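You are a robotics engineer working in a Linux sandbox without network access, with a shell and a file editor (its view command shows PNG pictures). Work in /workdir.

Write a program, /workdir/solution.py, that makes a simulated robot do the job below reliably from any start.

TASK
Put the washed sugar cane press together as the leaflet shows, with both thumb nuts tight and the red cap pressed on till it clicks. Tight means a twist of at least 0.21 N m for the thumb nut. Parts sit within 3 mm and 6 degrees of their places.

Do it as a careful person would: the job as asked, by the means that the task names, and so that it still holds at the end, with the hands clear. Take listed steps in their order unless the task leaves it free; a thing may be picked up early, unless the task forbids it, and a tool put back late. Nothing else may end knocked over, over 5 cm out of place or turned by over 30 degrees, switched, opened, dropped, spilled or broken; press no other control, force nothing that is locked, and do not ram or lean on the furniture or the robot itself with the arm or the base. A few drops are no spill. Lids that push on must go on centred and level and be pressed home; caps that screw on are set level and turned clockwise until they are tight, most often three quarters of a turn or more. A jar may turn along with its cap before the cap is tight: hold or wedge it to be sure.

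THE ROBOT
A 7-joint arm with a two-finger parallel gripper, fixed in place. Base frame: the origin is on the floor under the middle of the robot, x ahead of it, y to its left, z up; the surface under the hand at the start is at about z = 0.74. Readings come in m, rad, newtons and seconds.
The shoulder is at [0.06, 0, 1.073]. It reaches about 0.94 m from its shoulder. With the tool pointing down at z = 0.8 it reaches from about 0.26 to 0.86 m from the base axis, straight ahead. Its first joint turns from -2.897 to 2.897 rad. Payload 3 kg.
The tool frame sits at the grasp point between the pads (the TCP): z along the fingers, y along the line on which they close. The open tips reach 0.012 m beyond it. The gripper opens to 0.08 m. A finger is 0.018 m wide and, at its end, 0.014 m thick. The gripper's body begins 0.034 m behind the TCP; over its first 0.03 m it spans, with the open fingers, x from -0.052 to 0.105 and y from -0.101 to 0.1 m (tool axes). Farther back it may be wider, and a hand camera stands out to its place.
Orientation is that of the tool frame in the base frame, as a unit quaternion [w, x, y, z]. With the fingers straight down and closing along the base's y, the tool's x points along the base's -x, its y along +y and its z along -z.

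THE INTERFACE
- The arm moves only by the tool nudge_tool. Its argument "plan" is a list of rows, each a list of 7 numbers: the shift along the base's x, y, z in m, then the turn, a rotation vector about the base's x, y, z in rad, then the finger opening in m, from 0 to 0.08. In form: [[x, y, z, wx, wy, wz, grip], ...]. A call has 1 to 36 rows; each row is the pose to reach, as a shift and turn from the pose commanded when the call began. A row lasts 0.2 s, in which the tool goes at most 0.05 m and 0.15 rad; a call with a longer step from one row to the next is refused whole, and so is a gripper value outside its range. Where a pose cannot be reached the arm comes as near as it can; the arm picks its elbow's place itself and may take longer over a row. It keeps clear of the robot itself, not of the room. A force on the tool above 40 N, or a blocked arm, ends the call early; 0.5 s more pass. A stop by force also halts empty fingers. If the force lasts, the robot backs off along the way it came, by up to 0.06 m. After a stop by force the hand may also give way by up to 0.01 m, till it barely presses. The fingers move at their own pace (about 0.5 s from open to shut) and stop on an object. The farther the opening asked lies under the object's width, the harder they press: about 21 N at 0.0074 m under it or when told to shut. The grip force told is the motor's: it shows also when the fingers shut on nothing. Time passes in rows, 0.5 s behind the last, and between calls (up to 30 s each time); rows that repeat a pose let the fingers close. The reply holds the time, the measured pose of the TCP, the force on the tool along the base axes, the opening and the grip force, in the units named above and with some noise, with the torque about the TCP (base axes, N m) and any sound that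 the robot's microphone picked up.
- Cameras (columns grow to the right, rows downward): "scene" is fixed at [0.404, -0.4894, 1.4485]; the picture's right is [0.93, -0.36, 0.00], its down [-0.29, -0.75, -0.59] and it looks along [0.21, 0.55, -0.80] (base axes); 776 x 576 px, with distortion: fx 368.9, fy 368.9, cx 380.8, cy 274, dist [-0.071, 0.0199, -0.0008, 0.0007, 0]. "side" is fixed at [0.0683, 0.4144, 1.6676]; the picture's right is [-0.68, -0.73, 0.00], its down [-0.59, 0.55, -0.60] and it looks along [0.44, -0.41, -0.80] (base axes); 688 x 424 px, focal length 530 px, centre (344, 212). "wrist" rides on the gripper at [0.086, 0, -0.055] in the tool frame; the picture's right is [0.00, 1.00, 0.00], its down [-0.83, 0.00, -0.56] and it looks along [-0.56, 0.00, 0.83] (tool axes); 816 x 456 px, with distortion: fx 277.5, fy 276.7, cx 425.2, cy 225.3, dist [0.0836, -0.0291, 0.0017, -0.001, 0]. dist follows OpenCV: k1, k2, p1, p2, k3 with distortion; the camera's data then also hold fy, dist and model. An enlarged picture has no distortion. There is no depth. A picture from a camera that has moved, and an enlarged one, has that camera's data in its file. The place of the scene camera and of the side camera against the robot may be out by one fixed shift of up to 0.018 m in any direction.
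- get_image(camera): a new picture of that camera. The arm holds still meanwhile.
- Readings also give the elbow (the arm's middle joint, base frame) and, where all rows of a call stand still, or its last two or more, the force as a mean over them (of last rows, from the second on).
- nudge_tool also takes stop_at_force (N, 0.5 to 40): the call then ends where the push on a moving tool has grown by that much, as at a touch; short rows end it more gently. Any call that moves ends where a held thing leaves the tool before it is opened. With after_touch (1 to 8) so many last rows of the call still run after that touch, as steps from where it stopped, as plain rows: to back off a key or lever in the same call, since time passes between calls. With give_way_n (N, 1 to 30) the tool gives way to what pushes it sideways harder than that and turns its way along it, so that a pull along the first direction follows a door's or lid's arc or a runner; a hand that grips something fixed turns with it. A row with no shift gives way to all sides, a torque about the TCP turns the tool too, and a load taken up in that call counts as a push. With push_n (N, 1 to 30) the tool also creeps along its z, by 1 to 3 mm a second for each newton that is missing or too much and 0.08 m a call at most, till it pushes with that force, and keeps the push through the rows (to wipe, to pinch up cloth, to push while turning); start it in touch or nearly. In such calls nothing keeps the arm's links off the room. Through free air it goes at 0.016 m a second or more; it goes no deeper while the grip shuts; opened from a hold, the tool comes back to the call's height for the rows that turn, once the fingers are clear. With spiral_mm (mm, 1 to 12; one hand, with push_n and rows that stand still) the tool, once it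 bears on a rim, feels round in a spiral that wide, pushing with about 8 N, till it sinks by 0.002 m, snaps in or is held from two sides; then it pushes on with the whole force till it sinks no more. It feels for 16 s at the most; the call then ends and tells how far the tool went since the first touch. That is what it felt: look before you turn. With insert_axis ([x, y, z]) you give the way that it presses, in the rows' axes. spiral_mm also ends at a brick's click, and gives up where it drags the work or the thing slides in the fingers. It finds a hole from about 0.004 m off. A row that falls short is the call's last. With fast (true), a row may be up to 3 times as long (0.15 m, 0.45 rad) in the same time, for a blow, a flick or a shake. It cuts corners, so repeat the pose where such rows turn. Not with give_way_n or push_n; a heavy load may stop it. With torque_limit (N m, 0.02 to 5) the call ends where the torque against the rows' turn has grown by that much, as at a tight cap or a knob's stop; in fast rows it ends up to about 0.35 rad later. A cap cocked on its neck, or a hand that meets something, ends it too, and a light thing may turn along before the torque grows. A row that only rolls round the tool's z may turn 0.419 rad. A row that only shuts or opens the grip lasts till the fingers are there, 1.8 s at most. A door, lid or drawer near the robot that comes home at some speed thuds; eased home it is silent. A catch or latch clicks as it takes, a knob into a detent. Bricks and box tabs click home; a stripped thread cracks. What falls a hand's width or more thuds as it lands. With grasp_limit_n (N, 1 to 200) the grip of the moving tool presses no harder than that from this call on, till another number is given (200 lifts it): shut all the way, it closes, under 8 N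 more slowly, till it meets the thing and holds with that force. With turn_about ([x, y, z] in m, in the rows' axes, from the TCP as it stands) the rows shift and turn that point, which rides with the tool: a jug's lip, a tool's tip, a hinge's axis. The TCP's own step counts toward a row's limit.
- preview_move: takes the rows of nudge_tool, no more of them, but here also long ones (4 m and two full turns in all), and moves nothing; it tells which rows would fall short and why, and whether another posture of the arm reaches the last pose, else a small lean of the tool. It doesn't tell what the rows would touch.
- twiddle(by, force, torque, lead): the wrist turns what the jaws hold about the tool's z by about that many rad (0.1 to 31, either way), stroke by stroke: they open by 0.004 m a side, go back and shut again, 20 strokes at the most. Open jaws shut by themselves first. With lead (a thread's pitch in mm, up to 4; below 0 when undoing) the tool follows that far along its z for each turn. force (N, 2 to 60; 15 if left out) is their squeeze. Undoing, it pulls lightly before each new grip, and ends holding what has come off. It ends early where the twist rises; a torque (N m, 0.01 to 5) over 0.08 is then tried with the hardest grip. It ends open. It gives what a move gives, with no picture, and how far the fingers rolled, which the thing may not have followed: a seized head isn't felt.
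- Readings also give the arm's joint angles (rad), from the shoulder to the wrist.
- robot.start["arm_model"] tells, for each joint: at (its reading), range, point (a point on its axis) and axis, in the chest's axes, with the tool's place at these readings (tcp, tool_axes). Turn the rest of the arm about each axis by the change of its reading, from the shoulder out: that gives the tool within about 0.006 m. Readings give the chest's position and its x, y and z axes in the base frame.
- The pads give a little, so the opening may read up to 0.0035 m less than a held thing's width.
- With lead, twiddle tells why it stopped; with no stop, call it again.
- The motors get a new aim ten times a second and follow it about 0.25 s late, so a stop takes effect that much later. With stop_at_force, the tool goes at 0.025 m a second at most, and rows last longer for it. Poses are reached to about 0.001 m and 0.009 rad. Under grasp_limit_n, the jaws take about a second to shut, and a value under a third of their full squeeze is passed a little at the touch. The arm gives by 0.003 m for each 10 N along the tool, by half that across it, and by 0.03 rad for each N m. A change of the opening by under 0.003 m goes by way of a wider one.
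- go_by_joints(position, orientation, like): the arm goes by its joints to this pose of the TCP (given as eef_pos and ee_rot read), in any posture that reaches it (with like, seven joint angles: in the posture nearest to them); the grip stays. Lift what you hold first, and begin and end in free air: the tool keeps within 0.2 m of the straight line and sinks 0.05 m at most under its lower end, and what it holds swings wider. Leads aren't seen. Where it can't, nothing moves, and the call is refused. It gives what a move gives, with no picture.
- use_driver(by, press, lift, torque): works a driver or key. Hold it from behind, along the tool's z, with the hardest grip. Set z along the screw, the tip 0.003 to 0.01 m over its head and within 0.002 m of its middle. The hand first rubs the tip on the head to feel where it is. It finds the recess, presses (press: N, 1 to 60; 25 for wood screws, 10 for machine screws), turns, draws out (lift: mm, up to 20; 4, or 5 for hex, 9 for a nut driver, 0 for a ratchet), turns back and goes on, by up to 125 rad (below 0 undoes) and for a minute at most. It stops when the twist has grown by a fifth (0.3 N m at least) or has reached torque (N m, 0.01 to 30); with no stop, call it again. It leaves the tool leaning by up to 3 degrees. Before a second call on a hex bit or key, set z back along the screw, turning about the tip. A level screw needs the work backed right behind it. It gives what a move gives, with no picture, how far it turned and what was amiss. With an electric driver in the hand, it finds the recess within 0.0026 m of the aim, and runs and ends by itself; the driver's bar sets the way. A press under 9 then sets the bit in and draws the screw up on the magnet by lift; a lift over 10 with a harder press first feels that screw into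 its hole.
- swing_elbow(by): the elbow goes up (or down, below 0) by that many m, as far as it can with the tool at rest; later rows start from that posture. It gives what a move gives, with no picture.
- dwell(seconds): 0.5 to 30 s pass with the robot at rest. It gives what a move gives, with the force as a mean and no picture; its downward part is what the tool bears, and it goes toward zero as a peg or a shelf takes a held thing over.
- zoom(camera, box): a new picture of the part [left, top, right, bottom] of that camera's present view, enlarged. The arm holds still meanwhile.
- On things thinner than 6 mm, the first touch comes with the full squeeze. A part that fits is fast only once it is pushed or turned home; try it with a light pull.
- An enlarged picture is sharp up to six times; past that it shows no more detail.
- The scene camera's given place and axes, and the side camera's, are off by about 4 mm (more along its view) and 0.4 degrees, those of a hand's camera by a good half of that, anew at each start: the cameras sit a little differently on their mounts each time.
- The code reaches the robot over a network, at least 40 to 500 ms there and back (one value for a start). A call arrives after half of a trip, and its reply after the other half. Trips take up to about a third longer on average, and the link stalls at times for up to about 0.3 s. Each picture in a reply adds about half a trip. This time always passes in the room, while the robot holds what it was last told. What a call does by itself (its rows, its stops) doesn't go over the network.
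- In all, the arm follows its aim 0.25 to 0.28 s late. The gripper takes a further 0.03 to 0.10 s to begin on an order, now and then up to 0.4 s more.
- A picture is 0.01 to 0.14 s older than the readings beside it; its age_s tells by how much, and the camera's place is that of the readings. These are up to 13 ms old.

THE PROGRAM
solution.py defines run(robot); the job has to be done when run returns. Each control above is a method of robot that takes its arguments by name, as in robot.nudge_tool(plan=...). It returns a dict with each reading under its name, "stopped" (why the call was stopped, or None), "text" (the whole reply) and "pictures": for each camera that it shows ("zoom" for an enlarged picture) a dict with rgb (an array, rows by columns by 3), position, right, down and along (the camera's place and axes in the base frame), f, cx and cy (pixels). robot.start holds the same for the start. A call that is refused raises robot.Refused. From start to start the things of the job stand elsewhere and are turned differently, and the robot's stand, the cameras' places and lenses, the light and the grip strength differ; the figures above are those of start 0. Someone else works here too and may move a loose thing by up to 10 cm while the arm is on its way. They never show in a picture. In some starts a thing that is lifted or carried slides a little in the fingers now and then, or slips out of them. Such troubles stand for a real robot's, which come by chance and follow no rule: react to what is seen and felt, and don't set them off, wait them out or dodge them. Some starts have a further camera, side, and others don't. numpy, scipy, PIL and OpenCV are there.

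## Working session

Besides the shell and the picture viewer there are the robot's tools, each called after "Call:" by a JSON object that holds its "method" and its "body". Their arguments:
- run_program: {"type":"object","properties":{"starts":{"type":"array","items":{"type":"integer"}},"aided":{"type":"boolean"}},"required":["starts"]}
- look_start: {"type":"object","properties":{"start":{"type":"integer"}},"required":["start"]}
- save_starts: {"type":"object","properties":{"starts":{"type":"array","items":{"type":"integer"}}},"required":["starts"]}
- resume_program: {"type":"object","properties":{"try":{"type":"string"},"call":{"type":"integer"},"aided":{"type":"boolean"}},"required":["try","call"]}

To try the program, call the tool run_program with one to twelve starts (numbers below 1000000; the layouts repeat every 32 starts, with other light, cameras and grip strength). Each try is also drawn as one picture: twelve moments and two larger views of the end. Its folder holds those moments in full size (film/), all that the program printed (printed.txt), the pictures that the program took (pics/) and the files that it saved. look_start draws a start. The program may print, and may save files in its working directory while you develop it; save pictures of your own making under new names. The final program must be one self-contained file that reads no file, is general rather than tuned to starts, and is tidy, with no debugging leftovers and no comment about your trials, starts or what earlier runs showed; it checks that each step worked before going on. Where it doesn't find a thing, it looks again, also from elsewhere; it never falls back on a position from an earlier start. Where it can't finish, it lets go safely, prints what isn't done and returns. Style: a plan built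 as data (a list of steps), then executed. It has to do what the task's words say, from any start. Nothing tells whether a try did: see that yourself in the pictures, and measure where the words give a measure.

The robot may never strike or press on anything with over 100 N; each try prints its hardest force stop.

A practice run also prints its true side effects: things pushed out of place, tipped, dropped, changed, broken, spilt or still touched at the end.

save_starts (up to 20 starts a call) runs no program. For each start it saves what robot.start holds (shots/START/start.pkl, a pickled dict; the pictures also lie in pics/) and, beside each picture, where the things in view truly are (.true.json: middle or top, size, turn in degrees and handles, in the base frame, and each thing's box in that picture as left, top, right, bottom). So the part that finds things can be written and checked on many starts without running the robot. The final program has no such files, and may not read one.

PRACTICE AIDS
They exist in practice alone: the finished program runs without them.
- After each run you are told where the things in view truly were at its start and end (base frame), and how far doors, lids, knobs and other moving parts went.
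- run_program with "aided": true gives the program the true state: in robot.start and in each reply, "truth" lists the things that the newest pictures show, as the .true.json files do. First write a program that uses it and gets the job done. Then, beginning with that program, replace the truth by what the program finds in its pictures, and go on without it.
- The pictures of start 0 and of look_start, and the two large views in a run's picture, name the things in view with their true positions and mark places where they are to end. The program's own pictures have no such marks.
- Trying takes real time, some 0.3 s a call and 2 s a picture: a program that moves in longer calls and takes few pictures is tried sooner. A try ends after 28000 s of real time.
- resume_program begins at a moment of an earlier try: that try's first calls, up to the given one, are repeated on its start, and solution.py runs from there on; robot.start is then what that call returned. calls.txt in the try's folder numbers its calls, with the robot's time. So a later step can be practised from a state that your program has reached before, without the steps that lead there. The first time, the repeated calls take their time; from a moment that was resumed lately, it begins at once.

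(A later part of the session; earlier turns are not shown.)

```bash
cd /workdir && cat src/p6_job.py
```

```text
# ---------------------------------------------------------------- the job

@dataclass
class Step:
    kind: str
    at: tuple                 # where the part's axis stands in the press
    entry: float              # the height of its foot when it first meets the press
    foot: float               # the height of its foot when it is home
    action: str = "set_in"
    phase: float = 0.0        # its turn against the press, in degrees
    every: float = 10.0       # the turn after which it fits again
    corner: float = 0.0       # where its hexagon has a corner


PLAN = [
    Step("strainer", DRAIN, 51, 41),
    Step("bushing", FRONT, 56, 42),
    Step("bushing", LEFT, 56, 42),
    Step("bushing", RIGHT, 56, 42),
    Step("short roller", LEFT, 64, 46),
    Step("short roller", RIGHT, 64, 46),
    Step("long roller", FRONT, 64, 46),
    Step("plate", (0, 0), 171, 121, every=360),
    Step("nut", POSTS[0], 142.5, 133, "screw_on"),
    Step("nut", POSTS[1], 142.5, 133, "screw_on"),
    Step("gear", FRONT, 171, 133, "key_on", phase=0, every=60),
    Step("gear", LEFT, 153, 133, "key_on", phase=21, every=30),
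    Step("gear", RIGHT, 153, 133, "key_on", phase=9, every=30),
    Step("crank", FRONT, 171, 147, "key_on", phase=210, every=360, corner=30),
    Step("cap", FRONT, 171, 162, "press_on"),
]
FURNISHINGS = ("carton", "leaflet", "holder")
NUT_TORQUES = (0.28, 0.28, 0.28, 0.28, 0.25, 0.25, 0.23)    # N m, lower where the fingers slip on the nut
ATTEMPTS = 7


def sits(kind, place, seat):
    """Whether a part at this place counts as being in the seat."""
    askew = abs(wrap(heading(place[:3, 0]) - heading(seat[:3, 0]))) if SHAPES[kind].period > 1 else 0
    return norm((place - seat)[:3, 3]) < 4 and tilt(place) < 5 * DEG and askew < 6 * DEG


class Job:
    def __init__(self, robot):
        self.arm = Arm(robot)
        self.troubles = (Trouble, robot.Refused)
        self.press = None
        self.things = []
        self.surveys = 0
        self.strays = set()       # the kinds of which one got out of hand and may lie anywhere, any way up
        self.ghosts = []          # things that were seen from afar, but not from near by
        self.shunned = []         # tool poses at which taking or leaving a thing has failed
        self.held = None          # the thing in the fingers
        self.hold = np.eye(4)     # the tool's pose in that thing's frame
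        self.width = 0.0          # the gap of the fingers on it

    # ------------------------------------------------------------ moving

    @property
    def room(self):
        return Room([thing for thing in self.things if thing is not self.held], self.shunned)

    @property
    def load(self):
        """The pose of the held thing."""
        return self.arm.tool @ inv(self.hold)

    def move(self, poses, opening=None, retreat=False, **options):
        """Go through poses, minding the held thing and the arm. Gives the reason for a stop."""
        stopped = self.arm.follow(poses, opening, **options)
        if self.held and (self.arm.gap < self.width - 4 or "left the tool" in str(stopped)):
            lost, self.held = self.held, None
            self.things.remove(lost)
            self.strays.add(lost.kind)
            raise Trouble(f"the {lost.kind} slipped out of the fingers")
        if "leant on" in self.arm.reply["text"] and not retreat:
            raise Trouble("the arm touched something")
        return stopped

    def travel(self, tool, opening=None, floor=CRUISE):
        arm = self.arm
        for _ in range(3):
            if self.held:
                path = self.room.route(arm.aim, tool, arm.gap, (self.held.shape, inv(self.hold)))
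            else:
                arm.unwind()
                path = self.room.route(arm.aim, tool, max(arm.gap, opening or 0), floor=floor)
            stopped = self.move(path, opening)
            if not stopped:
                return
            if stopped != SHORT:
                break
            if arm.winding > 1.2:
                arm.unwind()
        raise Trouble(f"the arm was held up on its way ({stopped})")

    def feel_down(self, depth, force, step=1.5):
        """Lower the tool until it meets something; tells if it did."""
        rows = [above(self.arm.aim, -down) for down in np.linspace(0, depth, int(abs(depth) / step) + 2)[1:]]
        return bool(self.move(rows, stop_at_force=force))

    def rise(self):
        return self.move([within_reach(above(self.arm.aim, max(30, 210 - self.arm.aim[2, 3])))], retreat=True)

    def go_to_look(self, tools, floor=CRUISE):
        """Take the empty hand to the first of these poses that it reaches, or as near as it can get."""
        tool = self.room.raised(next(filter(reachable, tools), within_reach(tools[-1])), 80, floor=floor)
        try:
            self.travel(within_reach(tool), 80, floor)
        except Trouble:
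            self.rise()

    # ------------------------------------------------------------ looking

    def find_press(self):
        """Find the press, and with it the camera's true place on the hand."""
        arm = self.arm
        views = [View(picture) for picture in arm.reply["pictures"].values()]
        for bearing in (0, 35, 70, -35, -70, None):
            mark, place = max(map(spot_press, views), key=lambda fit: fit[0])
            log('press', mark, ps(place))  #D
            if mark > 0.5 and self.measure_press(place):
                return
            if bearing is not None:
                target = SHOULDER * (1, 1, 0) + 560 * turn(z=bearing * DEG)[:3, 0]
                self.move([within_reach(above(arm.aim, max(350 - arm.aim[2, 3], 0)))])
                self.move(between(arm.aim, viewpoint(target, bearing * DEG, 22 * DEG, 450)), 80)
                views = [arm.picture(), arm.picture("scene")]
        raise Trouble("the press is nowhere to be seen")

    def measure_press(self, place):
        self.press = Thing("press", place, fixed=True)
        self.things = [self.press]
        bed, views = carry(place, ring(70, 55, -25)[:, :3]), []
        for roll, slant, distance in ((-80, 22, 320), (-80, 26, 185), (10, 26, 185), (55, 14, 330),
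                                      (100, 26, 185), (190, 26, 185)):
            tool = viewpoint(bed.mean(axis=0), azimuth(place) + roll * DEG, slant * DEG, distance)
            self.travel(within_reach(tool), 80, floor=CRUISE if views else 280)
            views.append(self.arm.zoom(bed, 15))
        self.press.place, fix, support = calibrate(place, views)
        if support > 0.45:
            self.arm.fix = fix
        return support > 0.45

    @property
    def known(self):
        return [thing for thing in self.things if thing.fixed or thing.measured]

    def missing(self):
        """How many things of each kind are neither in their seats nor measured."""
        return Counter([*FURNISHINGS, *(step.kind for step in PLAN)]) - Counter(thing.kind for thing in self.known)

    def survey(self):
        """Look the whole table over afresh, each time from other places."""
        frame, views = self.press.place, []
        askew, aside = ((0, 0), (25, 50), (-25, -50))[self.surveys % 3]
        self.surveys += 1
        for x, y in (*((-130, y) for y in (-390, -130, 130, 390)), *((80, y) for y in (390, 130, -130, -390))):
            target = carry(frame, np.array([[x, y + aside, 0.0]]))[0]
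            self.go_to_look([viewpoint(target, heading(frame[:3, 0]) + askew * DEG, slant * DEG, 400)
                             for slant in (10, 18, 26, 34, 42, 50, 10)], floor=280)
            views.append(self.arm.picture())
        self.things = self.known + Chart(frame, BENCH, views).search(self.missing(), self.known + self.ghosts)
        trace_survey(self, views)  #D

    def look_round(self, points, distance, border):
        """Enlarged pictures of these points from three sides."""
        middle, views = (points.min(axis=0) + points.max(axis=0)) / 2, []
        for side in (-60, 30, 120) if self.surveys % 2 else (90, 0, -70):
            self.go_to_look([viewpoint(middle, azimuth(pose(middle)) + share * side * DEG, slant * DEG, distance)
                             for share, slant in ((1, 24), (0.7, 32), (0.5, 40), (0.3, 50), (0.3, 35))])
            views.append(self.arm.zoom(points, border))
        return views

    def search_press(self):
        """Look for stray parts that have fallen on the press or against it."""
        strays = [kind for kind in self.missing() if kind in self.strays]
        if strays:
            views = self.look_round(np.vstack([thing.cloud for thing in self.things if thing.fixed]), 300, 30)
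        for stray in strays:
            bounds = np.add(TRAY, max(30, 0.6 * SHAPES[stray].size) * np.array([-1, 1, -1, 1]))
            chart = Chart(self.press.place, bounds, views)
            while stray in self.missing():
                mark, thing = max((chart.hunt(kind, self.known + self.ghosts) for kind in self.lookalikes(stray)),
                                  key=lambda fit: fit[0])
                if mark < 0.45:
                    break
                thing.measured = True
                self.things.append(thing)

    def neighbours(self, thing):
        return [other for other in self.things if other is not thing and apart(other.place, thing.place) < 200]

    def lookalikes(self, kind):
        """A kind, and those that may be mistaken for it."""
        family = next(family for family in FAMILIES if kind in family)
        return [other for other in family if other == kind or other in self.missing()]

    def examine(self, thing):
        """Measure a loose thing from three sides, whichever way up it lies, and make sure of its kind."""
        size = thing.shape.size
        x, y, _ = carry(inv(self.press.place), thing.middle[None])[0]
        reach = 22 + size / 4
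        chart = Chart(self.press.place, (x - reach, x + reach, y - reach, y + reach),
                      self.look_round(thing.cloud, 160 + size, reach))
        others = [other for other in self.neighbours(thing) if other.fixed or norm(other.middle - thing.middle) > 30]
        mark, found = max((chart.hunt(kind, others) for kind in self.lookalikes(thing.kind)), key=lambda fit: fit[0])
        self.things.remove(thing)
        if mark < 0.42:
            self.ghosts.append(thing)
            raise Trouble(f"the {thing.kind} is not where it was seen")
        expected, thing.kind, thing.place, thing.measured = thing.kind, found.kind, found.place, True
        self.things.append(thing)
        if found.kind != expected:
            raise Trouble(f"what looked like a {expected} is a {found.kind}")

    def inspect(self, thing):
        """Measure a loose thing from where the hand is, and from all round if that leaves a doubt."""
        start = thing.place
        view = self.arm.zoom(thing.cloud, 14)
        pivot = upright(*thing.middle[:2], heading(start[:3, 1]))
        if tilt(start) > 60 * DEG or thing.shape.period > 1:
            yaws = np.concatenate([span(12.5, 2.5), span(12.5, 2.5) + 180])
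        else:
            yaws = span(30 if thing.shape.period else 0, 2.5)
        places = grid_of(start, pivot, span(11, 1.2), span(11, 1.2), turns=[turn(z=yaw * DEG) for yaw in yaws])
        fits = {kind: best_fit(SHAPES[kind], places, [view], 1.2, (3, 3, 0, 0, 0, 0.1 * (len(yaws) > 1)),
                               inv(start) @ pivot, screens_of(self.neighbours(thing)))
                for kind in self.lookalikes(thing.kind)}
        place, support = fits[thing.kind]
        trace_fit('inspect', view, thing.shape, start, place, support)  #D
        log('   rivals', *['%s %.2f' % (k, f[1]) for k, f in fits.items()])  #D
        if support > max(0.62, *(rival - 0.05 for _, rival in fits.values())):
            thing.place, thing.measured = place, True
        else:
            self.examine(thing)

    def measure_hold(self, twins=()):
        """Find out how the held thing has moved in the fingers; tells if it could."""
        arm, shape = self.arm, self.held.shape
        view = arm.zoom(carry(self.load, shape.core), 10)
        tool = view.reported @ inv(MOUNT)
        screens, spin, fits = [(tool, fingers(arm.gap))], 0.03 * bool(shape.period), []
        for step in (1.0, 2.0):
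            for start in (tool @ inv(self.hold) @ twin for twin in (np.eye(4), *twins)):
                places = grid_of(start, tool, span(6 * step, step), (0,), span(9 * step, step),
                                 [turn(y=lean * DEG) for lean in span(12 * step, 2)])
                fits.append((start, *best_fit(shape, places, [view], step, (3, 0.3, 2, 0.005, 0.06, spin),
                                              inv(start) @ tool, screens)))
            start, place, support = max(fits, key=lambda fit: fit[2])
            if support > 0.68:
                break
        log('   twins', *[fit[2] for fit in fits])  #D
        trace_fit('hold', view, shape, start, place, support, tool)  #D
        if support < 0.45:
            return False
        sideways, _, along = tool[:3, :3].T @ (place - start)[:3, 3]
        if np.ptp(shape.core, axis=0).max() < 70 and abs(sideways) < 3.5 \
                and norm(turn_between(start, place)[:2]) < 3 * DEG:
            # One picture tells a small thing's distance less well than the grasp does.
            slid = pose((along + 0.67 * sideways) * tool[:3, 2]) @ start
            place = refine(shape, slid, [view], (0, 0, 2, 0, 0, spin), (1, 0.7, 0.5), tool, screens)[0]
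            log('   kept', tool[:3, :3].T @ (place - start)[:3, 3])  #D
        self.hold = inv(place) @ tool
        return True

    def measure_shaft(self, step):
        """The heading of a corner of the hexagon on a roller's shaft."""
        shape = SHAPES["long shaft" if step.at == FRONT else "short shaft"]
        start = self.press.place @ upright(*step.at, z=46)
        top, fits = carry(start, shape.cloud), []
        screens = screens_of(thing for thing in self.things if thing.fixed and thing.kind == "gear")
        places = grid_of(start, start, span(1.5, 0.5), span(1.5, 0.5), span(1, 1),
                         [turn(z=yaw * DEG) for yaw in span(30, 3)])
        for facing in (0, 70, -70):
            self.go_to_look([viewpoint(top.mean(axis=0), azimuth(start) + facing * DEG, 26 * DEG, 110)])
            view = self.arm.zoom(top, 5)
            fits.append(best_fit(shape, places, [view], 0.5, (1, 1, 1, 0, 0, 0.1), screens=screens))
            trace_fit('shaft', view, shape, start, *fits[-1])  #D
            if fits[-1][1] > 0.6:
                break
        return heading(max(fits, key=lambda fit: fit[1])[0][:3, 0])

    def check(self, thing, seat):
        """Look if a part that was let go sits in its seat."""
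        shape = thing.shape
        view = self.arm.zoom(carry(seat, shape.core), 10)
        yaws = span({"gear": 30, "crank": 12}.get(thing.kind, 0), 3)
        places = grid_of(seat, seat, span(1, 1), span(1, 1), np.arange(-3, 26), [turn(z=yaw * DEG) for yaw in yaws])
        place, support = best_fit(shape, places, [view], 1.0, (0.3, 0.3, 3, 0.02, 0.02, 0.1 * bool(shape.period)),
                                  screens=screens_of(self.neighbours(thing)))
        trace_fit('check', view, shape, seat, place, support, self.press.place)  #D
        if support < 0.5 or not sits(thing.kind, place, seat):
            raise Trouble(f"the {thing.kind} does not sit in its place")
        thing.place = place

    # ------------------------------------------------------------ taking and leaving

    def reach_down(self, thing, grip):
        """Lower the fingers beside a thing."""
        arm, tool = self.arm, thing.place @ grip.tool
        thing.measured = False
        over = above(tool, thing.cloud[:, 2].max() - lowest(fingers(grip.opening), tool) + 4)
        self.move(between(arm.aim, above(tool, arm.aim[2, 3] - tool[2, 3])), grip.opening)
        if self.move([over, over], stop_at_force=8) not in (None, SHORT):
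            raise Trouble(f"the hand met something over the {thing.kind}")
        arm.settle(tool, 0.8)
        if self.feel_down(arm.tool[2, 3] - tool[2, 3], 6, step=4) and arm.tool[2, 3] > tool[2, 3] + 2.5:
            raise Trouble(f"the fingers met something on their way down to the {thing.kind}")

    def pick(self, thing, grip):
        arm = self.arm
        self.reach_down(thing, grip)
        arm.grip(0)
        if abs(arm.gap + 0.5 - grip.width) > 3:
            if arm.gap > 3:
                self.strays.add(thing.kind)
            arm.grip(grip.opening)
            raise Trouble(f"the fingers did not close on the {thing.kind}")
        self.held, self.width, self.hold = thing, arm.gap, inv(thing.place) @ arm.tool
        closing = self.hold[:3, 1]
        self.hold[:3, 3] -= closing * (closing @ (self.hold - grip.tool)[:3, 3])

    def push(self, thing, grip, place):
        arm, way = self.arm, (place - thing.place)[:3, 3]
        self.reach_down(thing, grip)
        start, on_top = arm.tool, lowest(fingers(0), arm.tool) > thing.middle[2] + 2
        path = [pose(share * way) @ arm.aim for share in np.linspace(0, 1, int(norm(way) / 3) + 2)]
        if on_top:
            self.move(path[:1] * 3 + path, push_n=4.5, insert_axis=[0, 0, -1])
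        else:
            self.move(path, stop_at_force=15)
            self.move([pose(-5 * unit(way)) @ arm.aim])
        thing.place = pose((arm.tool - start)[:3, 3] * (1, 1, 0) - unit(way)) @ thing.place
        self.rise()

    def let_go(self, play=8):
        arm = self.arm
        self.held.place, self.held = self.load, None
        self.move([arm.aim] * 2, self.width + 1.5 + play, retreat=True)
        self.move([above(arm.aim, 5), above(arm.aim, 15), above(arm.aim, 35)], retreat=True)

    def park(self, place):
        """Leave the held thing on the table."""
        thing = self.held
        self.travel(above(place, 45) @ self.hold)
        if not (sure := self.measure_hold()):
            self.strays.add(thing.kind)
        self.move([above(place, 42) @ self.hold] * 2)
        if not self.feel_down(36, 5, step=5):
            self.feel_down(14 if sure else 50, 3, step=1)
        elif sure and self.load[2, 3] > place[2, 3] + 14:
            raise Trouble(f"something lies where the {thing.kind} was to be left")
        self.let_go(12)
        thing.place = come_to_rest(thing.shape, thing.place)

    @property
    def spots(self):
        """Places on the table that may serve to leave a part at."""
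        x, y = np.meshgrid(np.arange(-210, 170, 20.0), np.arange(-500, 501, 20.0))
        spots = carry(self.press.place, np.column_stack([x.ravel(), y.ravel(), 0 * x.ravel()]))
        for tool in self.shunned:
            spots = spots[norm(spots[:, :2] - tool[:2, 3], axis=1) > 70]
        return spots[abs(norm((spots - SHOULDER)[:, :2], axis=1) - 550) < 150]

    def choose(self, kind, seats):
        """The loose part to use next: one that lies on the press, else the easiest to take."""
        loose = [thing for thing in self.things if thing.kind == kind and not thing.fixed]
        if not loose:
            self.strays.add(kind)
            raise Trouble(f"no {kind} was found")
        return min(loose, key=lambda thing: (thing.cloud[:, 2].min() < 25, not direct(self.room, thing, seats, 1),
                                             apart(thing.place, self.press.place)))

    def fetch(self, wanted, seats):
        """Get a part into the fingers by a grip that serves its seat."""
        for _ in range(16):
            if wanted.kind in self.strays and not wanted.measured:
                self.examine(wanted)
            move = next_move(self.room, wanted, seats, self.spots)
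            thing, grip, place = move.thing, move.grip, move.place
            log(' grip', thing.kind, ts(thing.place @ grip.tool), grip.tool[:3, 3], grip.opening, grip.cost, place is not None and ps(place))  #D
            tool = thing.place @ grip.tool
            way = inv(self.arm.aim) @ hover(tool)
            if norm(way[:3, 3]) > 6 or norm(turn_between(np.eye(4), way)) > 6 * DEG:
                self.travel(hover(tool), grip.opening)
            if not thing.measured:
                self.inspect(thing)
                continue
            with self.risking(tool):
                if grip.width:
                    self.pick(thing, grip)
                else:
                    self.push(thing, grip, place)
            if place is None:
                return
            if grip.width:
                with self.risking(place @ grip.tool):
                    self.park(place)
        raise Trouble(f"the {wanted.kind} could not be brought into a good grip")

    @contextmanager
    def risking(self, tool):
        """A tool pose stays shunned if the work at it ends in trouble."""
        self.shunned.append(tool)
        yield
        self.shunned.pop()

    # ------------------------------------------------------------ seating parts

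    def poise(self, step, seats, shaft):
        """Bring the held part exactly over the seat that suits the hand, in line with the shaft; gives the seat."""
        arm, room, thing, height = self.arm, self.room, self.held, step.entry - step.foot + 3
        seat = room.best_place(seats, self.hold, self.width + 8)
        self.travel(room.raised(above(seat, height + 10) @ self.hold, arm.gap, (thing.shape, inv(self.hold))))
        sure = self.measure_hold(thing.shape.twins)
        seats = [seat for seat in seats if norm(turn_between(self.load, seat)) < 36 * DEG]
        if not (sure and seats):
            raise Trouble(f"the {thing.kind} does not sit in the fingers as it should")
        seat = min(seats, key=lambda seat: norm(turn_between(self.load, seat)))
        askew = 0.0 if shaft is None else wrap(shaft + step.corner * DEG - heading(seat[:3, 0]), 60 * DEG)
        log(' askew', np.degrees(askew))  #D
        tool = above(seat, height) @ turn(z=askew) @ self.hold
        self.move([above(tool, max(arm.aim[2, 3] - tool[2, 3] - 8, 3))] * 2)
        if self.feel_down(arm.aim[2, 3] - tool[2, 3], 10, step=5):
            raise Trouble(f"the {thing.kind} met something over its seat")
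        arm.settle(tool, 0.5, inv(self.hold))
        return seat

    def swivel(self, angle, lift=0.0):
        """Turn the held thing about its own axis."""
        place = above(self.arm.aim, lift) @ inv(self.hold)
        shares = [*np.linspace(0, 1, int(abs(angle) / 0.06) + 2), 1]
        self.move([place @ turn(z=angle * share) @ self.hold for share in shares])

    def sink(self, goal, beyond, swivels=(), feel_round=True):
        """Lower the held thing's foot to a height, feeling for the way in where it catches."""
        for angle in (0, *swivels):
            if angle:
                self.swivel(angle * DEG, lift=1.5)
            self.feel_down(max(self.load[2, 3] - goal + beyond, 0), 8)
            for _ in range(2 * feel_round):
                if self.load[2, 3] > goal + 2.5:
                    self.move([self.arm.aim] * 3, push_n=10, spiral_mm=3.5)
            log(' height', self.load[2, 3], goal)  #D
            if self.load[2, 3] < goal + 3.5:
                return
        raise Trouble(f"the {self.held.kind} did not go in")

    def set_in(self, step, seat):
        self.sink(step.foot, 3, swivels=(0.7, -1.4))
        self.let_go()

    def screw_on(self, step, seat):
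        arm = self.arm
        fresh = self.load[2, 3] > step.entry + 1
        self.feel_down(max(self.load[2, 3] - step.foot, 1), 5, step=1)
        log(' height', self.load[2, 3], step.foot)  #D
        if fresh and self.load[2, 3] < step.foot + 4:
            raise Trouble("the nut slides over the thread")
        roll = arm.reply["joint angles"][6]
        self.held.place, self.held = seat, None
        for spell, torque in enumerate(NUT_TORQUES):
            arm.call("twiddle", by=31, force=15, torque=torque, lead=1.25)
            arm.aim, arm.opening = arm.tool, arm.gap
            if tight := "torque asked for" in arm.reply["text"]:
                break
            if spell > 1 and arm.tool[2, 3] > step.foot + 17:
                self.feel_down(arm.tool[2, 3] - step.foot - 15, 5)
        back = roll - arm.reply["joint angles"][6]
        self.move([above(arm.aim, 15), above(arm.aim, 35)])
        self.move([arm.aim @ turn(z=back * share) for share in np.linspace(0, 1, 9)[1:]])
        if not tight:
            raise Trouble("the nut did not come tight")

    def key_on(self, step, seat):
        """Slip a part on its hexagon, turn it with the roller to where it belongs, and lower it home."""
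        keyed = 148 if step.kind == "gear" else 152
        self.sink(keyed - 0.7, -0.7, swivels=(8, -16, 24, -32))
        if self.load[2, 3] > step.foot + 2 or step.kind == "crank":
            for play in (3.5, -3.5, 0):
                self.swivel(wrap(heading(seat[:3, 0]) + play * DEG - heading(self.load[:3, 0])), lift=0.1)
            self.sink(step.foot, 3, swivels=(10, -20, 25), feel_round=step.kind == "crank")
        self.let_go(6)

    def press_on(self, step, seat):
        arm = self.arm
        arm.sounds = ""
        self.sink(step.foot + 1.5, 2)
        for force in (22, 34):
            if not arm.heard_click:
                self.feel_down(3 + 0.4 * force, force, step=1)
        log(' height', self.load[2, 3], step.foot)  #D
        if not arm.heard_click:
            raise Trouble("the cap did not click")
        self.move([arm.tool])
        self.let_go()

    def carry_out(self, step):
        seats = [self.press.place @ upright(*step.at, (step.phase + yaw) * DEG, step.foot)
                 for yaw in np.arange(0, 360, step.every)]
        thing = self.choose(step.kind, seats)
        if thing.measured and any(sits(step.kind, thing.place, seat) for seat in seats) \
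                and {"screw_on": False, "press_on": self.arm.heard_click}.get(step.action, True):
            thing.fixed = True
            return
        shaft = self.measure_shaft(step) if step.action == "key_on" else None
        self.fetch(thing, seats)
        try:
            if apart(self.load, seats[0]) < 2.5 and tilt(self.load) < 5 * DEG and self.load[2, 3] < step.entry + 1:
                seat = min(seats, key=lambda seat: norm(turn_between(self.load, seat)))
            else:
                seat = self.poise(step, seats, shaft)
            getattr(self, step.action)(step, seat)
            self.check(thing, seat)
        except Trouble:
            self.strays.add(step.kind)
            raise
        thing.fixed = True

    # ------------------------------------------------------------ mending what went wrong

    def put_down(self):
        """Come up, and leave what the fingers hold on the table."""
        if self.rise() not in (None, SHORT) and self.held:
            self.strays.add(self.held.kind)
            self.let_go()
        if thing := self.held:
            thing.place = self.load
            grip, steady = Grip(self.hold, self.width, min(self.width + 14, 80)), thing.shape.steady
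            for rest in leavings(thing, self.hold, grip.opening, (0, steady, -steady, AS_IT_LIES, *ON_SIDE)):
                if (place := self.room.parking(thing, grip, rest, self.spots, lambda *moved: True)) is not None:
                    with self.risking(place @ self.hold):
                        return self.park(place)
            raise Trouble(f"there is no place to leave the {thing.kind}")

    def do(self, step):
        self.ghosts, self.shunned = [], []
        for thing in self.things:
            thing.measured = False
        for attempt in range(ATTEMPTS):
            try:
                if attempt:
                    self.put_down()
                    self.search_press()
                    self.survey()
                return self.carry_out(step)
            except self.troubles as trouble:
                print(f"{step.kind}: {trouble}")
                log('TROUBLE', trouble)  #D
                trace_scene(self)  #D
        raise Trouble(f"the {step.kind} could not be fitted")

    def withdraw(self):
        """Leave the hand empty and clear of everything."""
        with suppress(*self.troubles):
            self.put_down()
        with suppress(*self.troubles):
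            if self.held:
                self.feel_down(self.load[2, 3] + 20, 4, step=4)
                self.let_go()
        with suppress(*self.troubles):
            self.rise()


def run(robot):
    job, steps = Job(robot), list(PLAN)
    resume(job)  #D
    try:
        job.find_press()
        job.survey()
        while steps:
            skip(job, steps[0])  #D
            job.do(steps[0])
            del steps[0]
        print("The press is put together.")
    except job.troubles as trouble:
        print(f"Giving up: {trouble}. Not done: {', '.join(step.kind for step in steps)}.")
    finally:
        job.withdraw()
```

```bash
cd /workdir && cat src/p5_plan.py
```

```text
# ---------------------------------------------------------------- planning motions

CRUISE = 146.0    # the grasp point's height at which empty fingers pass over all loose parts
MARGIN = 18.0     # kept round the hand and its load on the way
STEEPEST = 52 * DEG
LEANS = (*range(-45, 50, 5), *range(50, 311, 10))    # of the hand against a part's axis, in degrees
ON_SIDE = (90, -90, 102, -102)
AS_IT_LIES = None
FLAT_TOPPED = ("bushing", "nut", "gear", "cap")


@dataclass
class Grip:
    tool: np.ndarray          # the tool's pose in the part's frame
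    width: float              # 0 for shut fingers that only push
    opening: float
    cost: float = 0.0


@dataclass
class Move:
    thing: Thing
    grip: Grip
    place: np.ndarray = None  # where the thing is to be left; None if it is kept for its seat


def hover(tool):
    return above(tool, max(CRUISE - tool[2, 3], 60))


def clears_table(tool, opening):
    return tilt(tool @ DOWN) < STEEPEST and lowest(fingers(opening), tool) > 1 and lowest(PALM, tool) > 4


@cache
def holds(kind, straight):
    """The ways to have a part between the pads; if straight, only those along its axis."""
    shape, found = SHAPES[kind], []
    for lean, spin in product((0,) if straight else LEANS, shape.spins):
        axes = turn(z=spin * DEG) @ turn(y=-lean * DEG) @ DOWN
        for (index, (x, y, z, width)), back in product(enumerate(shape.stations), (0,) if straight else (0, 3, 6, 9)):
            tool = shift(x, y, z) @ axes @ shift(z=-back)
            aside, _, depth, _ = inv(tool) @ (x, y, np.clip(z, 4, shape.height - 4), 1)
            if z == shape.stations[0][2] if straight else abs(aside) < 8.5 and depth < 11.8:
                cost = (y / 22) ** 2 + 0.2 * index + (0 if straight else 0.15 * back + (depth / 8) ** 2)
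                found.append(Grip(tool, width, width, cost))
    if shape.round and shape.height < 30 and not straight:
        for spin, side, back in product(shape.spins, (90, -90), (0, 5, 10, 14)):
            tool = upright(0, 0, spin * DEG, shape.height / 2) @ turn(x=side * DEG) @ shift(z=-back)
            found.append(Grip(tool, shape.height, shape.height, 0.2 * back))
    return found


def leavings(thing, grip, opening, tilts):
    """The poses in which a grip can leave a thing on the table, tilted so about the closing line."""
    for angle in tilts:
        if angle is AS_IT_LIES:
            rest = pose(axes=thing.place[:3, :3])
        elif abs(grip[2, 1]) < 0.5:
            rest = turn(y=angle * DEG) @ turn(z=90 * DEG - heading(grip[:3, 1]))
        else:
            continue
        rest = above(rest, -lowest(thing.shape.solids, rest))
        rest = above(rest, 0 if angle == 0 else np.clip(1.5 - lowest(fingers(opening), rest @ grip), 0, 4))
        if clears_table(rest @ grip, opening):
            yield rest


def limbs(tool):
    """Balls along the wrist, the forearm and the link round the wrist's left side: middles and radii."""
    middle = wrist(tool)
    along, length = unit(middle - SHOULDER), min(norm(middle - SHOULDER), 719)
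    part = (327 ** 2 - 393 ** 2 + length ** 2) / (2 * length)
    elbow = SHOULDER + part * along + np.sqrt(max(327 ** 2 - part ** 2, 0)) * unit((0, 0, 1) - along * along[2])
    hub = middle + 80 * unit(np.cross(turn(z=azimuth(tool))[:3, 0], tool[:3, 2]))
    balls = [np.linspace(tool[:3, 3] - 207 * tool[:3, 2], middle, 3), np.linspace(middle, elbow, 8),
             np.linspace(hub, (middle + elbow) / 2, 4)]
    return np.vstack(balls), np.repeat((62, 46), (11, 4))


class Room:
    """The things that the hand has to keep clear of, and the poses at which it has come to grief."""

    def __init__(self, things, shunned=(), least=1.5):
        self.things, self.shunned = things, shunned
        self.least = least    # the least clearance at which a grip is tried
        self.cloud = np.vstack([thing.cloud for thing in things])
        self.tree = KDTree(self.cloud[::3])

    @property
    def loose(self):
        return [thing for thing in self.things if thing.shape.stations and not thing.fixed]

    def without(self, *things):
        return Room([other for other in self.things if other not in things], self.shunned, self.least)

    def near(self, solids, place):
        """How near these solids, set at a place, come to any thing, up to 30 mm."""
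        x, y, z = carry(inv(place), self.cloud[self.cloud[:, 2] > lowest(solids, place) - 30]).T
        nearest = 30.0
        for solid in solids:
            close = (z > solid[5] - nearest) & (z < solid[6] + nearest) \
                & (abs(x - solid[0]) < solid[2] + solid[4] + nearest) & (abs(y - solid[1]) < solid[3] + solid[4] + nearest)
            nearest = outside(solid, np.column_stack([x[close], y[close], z[close]])).min(initial=nearest)
            if nearest < -1:
                break
        return nearest

    def clearance(self, tool, opening):
        balls, radii = limbs(tool)
        arm = np.min(np.minimum(self.tree.query(balls, distance_upper_bound=100)[0], balls[:, 2]) - radii)
        return min(self.near(PALM + fingers(opening), tool), arm)

    def admits(self, tool, opening):
        """The clearance of a hand that comes straight down to a pose; below 0 if it cannot."""
        if not clears_table(tool, opening) or not all(reachable(above(tool, up)) for up in (0, 60, 120)) \
                or any(apart(tool, bad) < 12 and norm(turn_between(tool, bad)) < 12 * DEG for bad in self.shunned):
            return -1.0
        room = 30.0
        while room > min(self.least, 0) and tool[2, 3] < 215:
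            here = self.clearance(tool, opening)
            room, tool = min(room, here), above(tool, max(here, 6))
        return room

    def raised(self, tool, opening, load=None, floor=0.0):
        """The pose, lifted until the hand and its load are clear. load is (shape, pose in the tool)."""
        while tool[2, 3] < 450:
            room = min(self.clearance(tool, opening), lowest(PALM + fingers(opening), tool) + 6)
            if load:
                solids, place = load[0].solids, tool @ load[1]
                room = min(room, self.near(solids, place), lowest(solids, place) + 6)
            if (lack := max(MARGIN - room, floor - tool[2, 3])) <= 0:
                break
            tool = above(tool, max(lack, 6))
        return tool

    def route(self, start, end, opening, load=None, floor=0.0):
        """Poses from start to end that rise no more than needed."""
        path = [self.raised(tool, opening, load, floor) for tool in (start, *between(start, end))]
        heights, steps = np.array([tool[2, 3] for tool in path]), np.arange(len(path))
        heights = (heights - 22 * np.maximum(abs(steps - steps[:, None]) - 1, 0)).max(axis=1)
        path = [within_reach(above(tool, height - tool[2, 3])) for tool, height in zip(path, heights)]
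        return [path[0], *path, path[-1], end, end]

    def grips(self, thing, straight, serves, enough):
        """The ways to grip a thing where it lies, the best first."""
        choices, others, itself, found = [], self.without(thing), Room([thing]), []
        for hold in holds(thing.kind, straight):
            tool = thing.place @ hold.tool
            slant, askew = np.arccos(np.clip(-tool[2, 2], -1, 1)), abs(tool[2, 1])
            if slant < STEEPEST and askew < 0.45 and clears_table(tool, hold.width) and reachable(tool):
                choices.append((hold.cost + slant / (15 * DEG) + 8 * askew + awkward(tool), tool, hold))
        for cost, tool, hold in sorted(choices, key=lambda choice: choice[0]):
            if sum(each.cost < cost + 1.5 for each in found) >= enough:
                break
            if not serves(hold.tool) or others.near(PALM, tool) < 1.5 \
                    or itself.near(PALM + fingers(hold.width + 4), tool) < 0.5:
                continue
            for play in (18, 8, 5):
                opening = min(hold.width + play, 80)
                if (room := others.admits(tool, opening)) > self.least \
                        and all(itself.near(fingers(opening), above(tool, up)) > 1 for up in (0, 10, 20)):
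                    found.append(Grip(hold.tool, hold.width, opening, cost + 14 / (room + 1.5 - self.least) + 10 / play))
        return sorted(found, key=lambda grip: grip.cost)

    def best_place(self, places, grip, opening):
        """Of the places for a part, the one that a hand with this grip serves best."""
        def cost(place):
            return awkward(place @ grip) + 20 / max(self.admits(place @ grip, opening) + 1, 0.1)
        return min(places, key=cost)

    def parking(self, thing, grip, rest, spots, suits):
        """A free place on the table where a thing can be left by this grip and that suits the next one."""
        others = self.without(thing)
        size = norm(carry(rest, thing.shape.cloud)[:, :2], axis=1).max()
        free = np.min([other.distance(spots + (0, 0, z)) for other in others.things for z in (5, 50)], axis=0) - size
        costs = norm(spots - thing.place[:3, 3], axis=1) + 6 * np.maximum(45 - free, 0)
        for index in [index for index in np.argsort(costs) if free[index] > -0.4 * size][:200:5]:
            places = [upright(*spots[index][:2], yaw) @ rest for yaw in np.arange(0, 360, 20) * DEG]
            places.sort(key=lambda place: awkward(place @ grip.tool))
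            places = (place for place in places[:12] if others.near(thing.shape.solids, place) > 14
                      and others.admits(place @ grip.tool, grip.opening) > 8)
            for place in islice(places, 0, 6, 2):
                if suits(*others.beside(thing, come_to_rest(thing.shape, place))):
                    return place
        return None

    def beside(self, thing, place):
        """This room with such a thing at a place, and that thing."""
        moved = Thing(thing.kind, place)
        return Room([*self.things, moved], self.shunned), moved


def direct(room, thing, seats, enough=3):
    """The grips along a thing's axis that also serve one of the seats, if any are given."""
    return room.grips(thing, True, lambda grip: not seats or any(reachable(seat @ grip) for seat in seats), enough)


def regrips(room, thing, tilts, enough=4):
    """The grips by which a thing can be left on the table at one of these tilts."""
    return room.grips(thing, False, lambda grip: any(True for _ in leavings(thing, grip, 40, tilts)), enough)


def stages(thing):
    """The tilts at which a thing may be left on its way to standing, the nearest to that first."""
    found = [sorted({0, thing.shape.steady, -thing.shape.steady}, key=abs)]
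    if tilt(thing.place) > 30 * DEG:
        found += [ON_SIDE] * thing.shape.round + [(AS_IT_LIES,)]
    return found


def detour(room, thing, seats, spots):
    """A move that stands a thing where it can be gripped along its axis, or that lays it ready for that."""
    earlier = []
    for tilts in stages(thing):
        def suits(*moved):
            return regrips(*moved, earlier, 1) if earlier else direct(*moved, seats, 1)

        for grip in regrips(room, thing, tilts)[:4]:
            for rest in islice(leavings(thing, grip.tool, grip.opening, tilts), 1):
                if (place := room.parking(thing, grip, rest, spots, suits)) is not None:
                    return Move(thing, grip, place)
        earlier += tilts
    return None


def grippable(room, thing):
    return bool(direct(room, thing, [], 1) or regrips(room, thing, [*chain(*stages(thing))], 1))


def pushes(thing):
    """Where shut fingers can push a thing from behind: the tool's pose, the way and a cost."""
    cloud = thing.cloud
    along = heading(thing.place[:3, 0 if abs(thing.place[2, 2]) > 0.7 else 2])
    for quarter, askew in product(range(4), (0, 5, -5)) if cloud[:, 2].min() < 5 else ():
        angle = along + (90 * quarter + askew) * DEG
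        way = turn(z=angle)[:3, 0]
        behind = thing.middle + (((cloud - thing.middle) @ way).min() - 20) * way
        for side, lean in product((90, -90), range(-35, 36, 5)):
            tool = upright(*behind[:2], angle + side * DEG) @ turn(y=lean * DEG) @ DOWN
            yield above(tool, 4 - lowest(fingers(0), tool)), way, abs(askew) / 3


def drags(thing):
    """The same for fingers that bear on a flat thing's top and take it along."""
    flat = thing.kind in FLAT_TOPPED and abs(thing.place[2, 2]) > 0.99
    for spin, lean in product(range(0, 360, 15), range(-30, 31, 10)) if flat else ():
        tool = (upright(*thing.middle[:2], spin * DEG, thing.cloud[:, 2].max()) @ turn(y=lean * DEG) @ DOWN
                @ shift(9 * np.sign(lean), 0, -12))
        for angle in range(0, 360, 30):
            yield tool, turn(z=angle * DEG)[:3, 0], abs(lean) / 10


def shove(room, thing):
    """A move that slides a thing with shut fingers to where it can be gripped."""
    others, moves, tried = room.without(thing), [], set()
    for tool, way, cost in chain(drags(thing), pushes(thing)):
        least = others.admits(tool, 0)
        for far in range(15, 261, 15) if least > 1.5 else ():
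            place = pose(far * way) @ thing.place
            least = min(least, others.near(thing.shape.solids, above(place, 3)) + 1.5)
            if least < 1.5 or (least := min(least, others.admits(pose(far * way) @ tool, 0))) < 1.5:
                break
            if far > 25:
                moves.append((far // 60, cost + 40 / least + awkward(tool) - far / 15, tool, place))
            if far > 1.5 * thing.shape.size + 50:
                break
    for _, cost, tool, place in sorted(moves, key=lambda move: move[:2]):
        short = pose(-0.15 * (place - thing.place)[:3, 3]) @ place
        if place.tobytes() not in tried and grippable(*others.beside(thing, short)):
            return Move(thing, Grip(inv(thing.place) @ tool, 0, 0, cost), place)
        tried.add(place.tobytes())
    return None


def make_way(room, thing, spots):
    """A move that takes a loose part out of the way of the hand."""
    neighbours = [other for other in room.without(thing).loose if other.distance(thing.cloud).min() < 110]
    if neighbours and grippable(room.without(*neighbours), thing):
        neighbours.sort(key=lambda other: (not grippable(room.without(other), thing), other.distance(thing.cloud).min()))
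        for other in neighbours:
            if move := detour(room, other, [], spots[thing.distance(spots) > 115 + 2 * other.shape.size]):
                return move
    return None


def look_ahead(room, thing, seat, spots):
    """A move that takes a loose part from where this thing, once in its seat, would shut it in."""
    seated, fixed = Thing(thing.kind, seat), [other for other in room.things if other.fixed]

    def aside(points):
        return seated.distance(points * (1, 1, 0) + (0, 0, seat[2, 3] + 4))

    for other in room.without(thing).loose if seated.cloud[:, 2].max() > 125 else ():
        if aside(other.cloud).min() < 110 and not grippable(Room([*fixed, seated], least=5), other):
            if move := detour(room, other, [], spots[aside(spots) > 150]) or shove(room, other):
                return move
    return None


def next_move(room, thing, seats, spots):
    """What to do next to get a thing into a grip that serves one of its seats."""
    if move := look_ahead(room, thing, seats[0], spots):
        return move
    for grip in direct(room, thing, seats):
        return Move(thing, grip)
    if move := (detour(room, thing, seats, spots) or make_way(room, thing, spots) or shove(room, thing)
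                or detour(Room(room.things, room.shunned, -0.5), thing, seats, spots)):
        return move
    raise Trouble(f"the hand finds no way to grip the {thing.kind}")
```

```bash
cd /workdir && cat src/p4_arm.py src/dev.py st.py
```

```text
# ---------------------------------------------------------------- the arm

DOWN = turn(y=np.pi)
ROLL_MIDDLE, ROLL_SWING = 45 * DEG, 159 * DEG
SHORT = "it fell short"


def azimuth(place):
    return heading(place[:3, 3] - SHOULDER)


def posture(tool):
    """A tool pose as the arm feels it: its lean (outward frame) and its roll from the outward line."""
    axes = turn(z=-azimuth(tool)) @ tool @ DOWN
    sideways = np.cross((0, 0, 1), axes[:3, 2])
    lean = unit(sideways) * tilt(axes)
    roll = heading((turn(*-lean) @ axes)[:3, 0])
    return lean, ROLL_MIDDLE + wrap(roll - ROLL_MIDDLE)


def wrist(tool):
    axis, outward = tool[:3, 2], turn(z=azimuth(tool))[:3, 0]
    return tool[:3, 3] - 207 * axis - 88 * unit(outward - axis * (outward @ axis))


def stretch(tool):
    return norm(wrist(tool) - SHOULDER)


def reachable(tool):
    lean, roll = posture(tool)
    return 228 < stretch(tool) < 711 and abs(roll - ROLL_MIDDLE) < ROLL_SWING - 0.5 * abs(lean[0])


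def awkward(tool):
    """A cost that grows with a sideways lean and toward the limits of the wrist's roll and of the reach."""
    lean, roll = posture(tool)
    return (lean[0] / 0.6) ** 2 + ((roll - ROLL_MIDDLE) / ROLL_SWING) ** 4 + (max(stretch(tool) - 690, 0) / 12) ** 2


def within_reach(tool):
    excess = stretch(tool) - np.clip(stretch(tool), 228, 711)
    return pose(-excess * unit(wrist(tool) - SHOULDER) * (1, 1, 0)) @ tool


def between(start, end):
    """Poses from start to end, a row apart, that roll the way the wrist allows and keep off the stand."""
    (lean0, roll0), (lean1, roll1) = posture(start), posture(end)
    swing = abs(roll1 - roll0 + wrap(azimuth(end) - azimuth(start))) + norm(lean1 - lean0)
    count = int(max(norm(end[:3, 3] - start[:3, 3]) / 32, swing / 0.125)) + 1
    nearest = min(320, *(norm((each[:3, 3] - SHOULDER)[:2]) for each in (start, end)))
    poses = []
    for share in np.arange(1, count + 1) / count:
        place = start[:3, 3] + share * (end[:3, 3] - start[:3, 3])
        outward = (place - SHOULDER)[:2]
        place[:2] = SHOULDER[:2] + unit(outward) * max(norm(outward), nearest)
        poses.append(pose(place) @ turn(z=heading(outward)) @ turn(*(lean0 + share * (lean1 - lean0)))
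                     @ turn(z=roll0 + share * (roll1 - roll0)) @ DOWN)
    return poses


def viewpoint(target, facing, slant, distance):
    """The tool's pose at which the camera looks at a target, by slant from straight down."""
    aim = turn(z=facing) @ turn(y=-slant) @ DOWN
    tool = turn(z=facing) @ turn(y=26 * DEG - slant) @ DOWN
    return pose(target - distance * aim[:3, 2] - tool[:3, :3] @ MOUNT[:3, 3]) @ tool


class Arm:
    """The robot's controls, in the frame in which the hand camera reports its place."""

    def __init__(self, robot):
        self.robot = robot
        self.fix = np.eye(4)
        self.reply = robot.start
        self.sounds = ""
        self.opening = 80.0
        self.wide = View(robot.start["pictures"]["wrist"])
        self.skew = np.zeros(3)
        self.skew = (self.wide.reported @ inv(MOUNT) - self.tool)[:3, 3]
        self.aim = self.tool

    @property
    def tool(self):
        w, x, y, z = self.reply["ee_rot"]
        return pose(1000 * np.array(self.reply["eef_pos"]) - TABLE + self.skew,
                    Rotation.from_quat((x, y, z, w)).as_matrix())

    @property
    def gap(self):
        return 1000 * self.reply["grip_width"]

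    @property
    def heard_click(self):
        return "snap" in self.sounds or "click" in self.sounds

    def call(self, control, **arguments):
        self.reply = getattr(self.robot, control)(**arguments)
        self.sounds += "".join(row for row in self.reply["text"].splitlines() if row.startswith("heard"))
        trace_call(self, control, arguments)  #D
        return self.reply["stopped"]

    def follow(self, poses, opening=None, **options):
        """Go through the poses. Gives the reason if the arm was stopped on its way."""
        self.opening = self.opening if opening is None else float(np.clip(opening, 0, 80))
        poses = self.spaced(poses)
        while poses:
            rows = []
            for target in poses[:36]:
                rotation = turn_between(self.aim, target)
                if norm(rotation) > 2.9:
                    break
                rows.append([*((target - self.aim)[:3, 3] / 1000).tolist(), *rotation.tolist(),
                             self.opening / 1000])
            stopped = self.call("nudge_tool", plan=rows, **options)
            self.aim, poses = poses[len(rows) - 1], poses[len(rows):]
            if stopped or "push_n" in options or norm((self.tool - self.aim)[:3, 3]) > 6 \
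                    or norm(turn_between(self.tool, self.aim)) > 0.06:
                self.aim = self.tool
                return stopped or (None if "push_n" in options else SHORT)
        return None

    def spaced(self, poses):
        """The poses, with more put in where a step would be too long for one row."""
        last, result = self.aim, []
        for target in poses:
            move, rotation = (target - last)[:3, 3], turn_between(last, target)
            count = int(max(norm(move) / 48, norm(rotation) / 0.145)) + 1
            result += [pose(last[:3, 3] + k / count * move, turn(*k / count * rotation)[:3, :3] @ last[:3, :3])
                       for k in range(1, count + 1)]
            last = target
        return result

    def grip(self, opening):
        return self.follow([self.aim] * 3, opening)

    def settle(self, target, within, point=np.eye(4)):
        """Work off the sideways miss that the joints' friction leaves, for a point that rides with the tool."""
        for _ in range(4):
            miss = ((target - self.tool) @ point)[:2, 3]
            if norm(miss) < within:
                break
            self.follow([shift(*0.8 * miss) @ self.aim] * 2)

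    @property
    def winding(self):
        """How far the first and third joints have turned against each other."""
        return abs(self.reply["joint angles"][2])

    def unwind(self):
        """Bring the elbow back over the line from the shoulder to the hand."""
        if self.winding > 1.2:
            self.follow([within_reach(shift(z=max(360 - self.aim[2, 3], 0)) @ self.aim)])
            joints = self.reply["joint angles"]
            like = [float(azimuth(self.tool)), 0.0, 0.0, joints[3], 0.0, joints[5], joints[6]]
            with suppress(self.robot.Refused):
                self.call("go_by_joints", position=list(self.reply["eef_pos"]), orientation=list(self.reply["ee_rot"]), like=like)
            self.aim = self.tool
        elif self.winding > 0.5:
            self.call("swing_elbow", by=0.2)

    def picture(self, camera="wrist"):
        picture = self.robot.get_image(camera=camera)["pictures"][camera]
        trace_picture(self, picture)  #D
        return View(picture, self.fix, self.gap) if camera == "wrist" else View(picture)

    def zoom(self, points, border=8.0):
        """An enlarged picture of the hand camera that shows these points and border mm around them."""
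        self.wide.pose = self.tool @ MOUNT @ self.fix
        pixels = self.wide.project(points)
        middle = np.clip((pixels.min(axis=0) + pixels.max(axis=0)) / 2, 20, self.wide.size - 20)
        half = np.ptp(pixels, axis=0) / 2 + border * self.wide.scale(points.mean(axis=0))
        half = np.maximum(half, self.wide.size / 12)
        box = [*np.maximum(middle - half, 0), *np.minimum(middle + half, self.wide.size)]
        picture = self.robot.zoom(camera="wrist", box=[round(side) for side in box])["pictures"]["zoom"]
        trace_picture(self, picture)  #D
        return View(picture, self.fix, self.gap)
import os, pickle, time, traceback, base64
_LOG=None; _T0=time.time(); _STATE={'calls':0,'pics':0,'fits':0,'from':0}; RESUME=None; STOP_AT=99; MAXT=8
def log(*a):
    global _LOG
    if _LOG is None: _LOG=open('log.txt','w')
    print(*[np.round(x,2).tolist() if isinstance(x,(np.ndarray,float,np.floating)) else x for x in a],file=_LOG,flush=True)
def ps(m):
    return '(%.1f %.1f %.1f yaw %.1f tilt %.1f)'%(*m[:3,3],np.degrees(heading(m[:3,0])),np.degrees(tilt(m)))
def ts(m):
    l,r=posture(m); return '(%.1f %.1f %.1f roll %.1f lean %.1f,%.1f)'%(*m[:3,3],np.degrees(r),*np.degrees(l[:2]))
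def trace_call(arm,control,args):
    _STATE['calls']+=1; r=arm.reply
    known=('t:','eef_pos','ee_rot','ft_','grip_width','grasp_force','joint','elbow','chest','mean force','truth','stops so far')
    extra=[l for l in r['text'].splitlines() if not l.startswith(known)]
    a=' '.join(str(len(v)) if k=='plan' else '%s=%s'%(k[:5],np.round(v,3)) for k,v in args.items())
    log('   #%d t%.0f %s'%(_STATE['calls'],r['t'],control[:2]),a,ts(arm.tool),'w%.1f'%arm.gap+(' G%.0f'%r['grasp_force'] if r['grasp_force']>3 else ''),'F%.0f,%.0f,%.1f'%tuple(r['ft_force']),'T%.2f,%.2f,%.2f'%tuple(r['ft_torque']),'q%.1f,%.1f,%.1f'%tuple(np.array(r['joint angles'])[[0,2,6]]),(' | '.join(extra) or r['stopped'] or '').split('; the commanded')[0].replace('the force on the tool changed by as much as was asked','force'))
def trace_picture(arm,picture):
    _STATE['calls']+=1; _STATE['pics']+=1
    d=(View(picture).reported@inv(MOUNT)-arm.tool)[:3,3]
    if 0.3<norm(d)<50: log('   skew',d)
def trace_fit(name,view,shape,start,place,support,frame=None):
    _STATE['fits']+=1; n=_STATE['fits']
    frame=np.eye(4) if frame is None else frame; R=frame[:3,:3].T
    log('  fit%d %s %.2f'%(n,name,support),'d',R@(place-start)[:3,3],'rot',np.degrees(R@turn_between(start,place)).round(1),ps(place) if name=='inspect' else '')
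    im=cv2.cvtColor(view.rgb,cv2.COLOR_RGB2BGR)
    for p in view.project(carry(place,sighted(shape,place,view)[:,:3])):
        cv2.circle(im,(int(p[0]*16),int(p[1]*16)),16,(0,0,255),-1,cv2.LINE_AA,4)
    cv2.imwrite('fit%03d.jpg'%n,im)
    keep('fit%03d'%n,dict(name=name,rgb=cv2.imencode('.jpg',view.rgb,[1,97])[1],view={k:v for k,v in vars(view).items() if k in('reported','pose','focal','centre','lens','size')},kind=[k for k in SHAPES if SHAPES[k] is shape][0],start=start,place=place,frame=frame,gap=_STATE['job'].arm.gap,things=[(t.kind,t.place,t.fixed) for t in _STATE['job'].things]))
def keep(name,obj):
    pickle.dump(obj,open(name+'.pkl','wb'))
OFFERS=[]
def trace_offer(offer,free):
    OFFERS.append((offer,free))
def resume(job):
    _STATE['job']=job
    if RESUME is None: return False
    s=pickle.loads(base64.b64decode(RESUME)); job.things=[Thing(*t) for t in s['things']]; job.press=job.things[0]
    a=job.arm; a.fix,a.skew,a.opening=s['fix'],s['skew'],s['opening']; a.aim=a.tool; _STATE['from']=s['index']; _STATE['calls']=s['calls']
    return True
def skip(job,step):
    i=[k for k,s in enumerate(PLAN) if s is step][0]
    if i>=STOP_AT: raise SystemExit('stop')
    a=job.arm; keep('state%02d'%i,dict(things=[(t.kind,t.place,t.fixed) for t in job.things],fix=a.fix,skew=a.skew,opening=a.opening,index=i,calls=_STATE['calls']))
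    log('STEP',i,step.kind,step.at,'after call',_STATE['calls'],'real %.0f'%(time.time()-_T0))
    return False
def trace_survey(job,views):
    keep('survey%d'%job.surveys,dict(press=job.press.place,things=[(t.kind,t.place,t.fixed) for t in job.things],views=[dict(rgb=cv2.imencode('.png',v.rgb)[1],view={k:x for k,x in vars(v).items() if k in('reported','pose','focal','centre','lens','size')},gap=80) for v in views]))
    log('  found','; '.join('%s %d,%d%s'%(t.kind[:7],*t.place[:2,3],' L' if tilt(t.place)>0.2 else '') for t in job.things if not t.fixed))
def trace_scene(job):
    _STATE['trouble']=n=_STATE.get('trouble',0)+1
    for c in ('wrist','scene'): cv2.imwrite('trouble%d_%s.jpg'%(n,c),job.arm.picture(c).rgb[...,::-1])
    if n>MAXT: raise SystemExit('too many troubles')
HUNTS=[]
def trace_hunt(chart,fits,known):
    HUNTS.append(fits)
    if 'job' not in _STATE: return
    _STATE['hunts']=n=_STATE.get('hunts',0)+1; fits=sorted(fits[1:],key=lambda f:-f[0])
    log('  hunt%d'%n,*['%s %.2f %s'%(t.kind,m,ps(t.place)) for m,t in fits[:2]])
    keep('hunt%d'%n,dict(frame=chart.frame,cells=(chart.cells[0,0],chart.cells[-1,-1]),known=[(t.kind,t.place,t.fixed) for t in known],fits=[(m,t.kind,t.place) for m,t in fits],views=[dict(rgb=cv2.imencode('.png',v.rgb)[1],view={k:x for k,x in vars(v).items() if k in('reported','pose','focal','centre','lens','size')},gap=80) for v in chart.views]))
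    if fits: cv2.imwrite('hunt%d.jpg'%n,overlay(chart.views,fits[0][1]))
def overlay(views,t,size=260):
    out=[]
    for v in views:
        c=carry(t.place,t.shape.middle[None])[0]; k=size/(2.9*t.shape.size*v.scale(c)); p0=v.project(c)
        im=cv2.warpAffine(cv2.cvtColor(v.rgb,cv2.COLOR_RGB2BGR),np.array([[k,0,size/2-k*p0[0]],[0,k,size/2-k*p0[1]]]),(size,size),flags=cv2.INTER_CUBIC)
        for p in (v.project(carry(t.place,sighted(t.shape,t.place,v)[:,:3]))-p0)*k+size/2: cv2.circle(im,(int(p[0]*16),int(p[1]*16)),14,(0,0,255),-1,cv2.LINE_AA,4)
        out.append(im)
    return np.hstack(out)
from t10 import *
def state(run,s,n=None):
    fs=sorted(glob.glob(f'runs/{run}_start{s}/survey*.pkl'),key=lambda f:int(f.split('survey')[1][:-4])); d=pickle.load(open(fs[-1] if n is None else fs[n-1],'rb'))
    return [Thing(*t) for t in d['things']],d['press']
def why(room,tool,op): return [(t.kind,round(Room([t]).near(fingers(op),tool)),round(Room([t]).near(PALM,tool)),round(Room([t]).clearance(tool,op))) for t in room.things if Room([t]).clearance(tool,op)<3]
```

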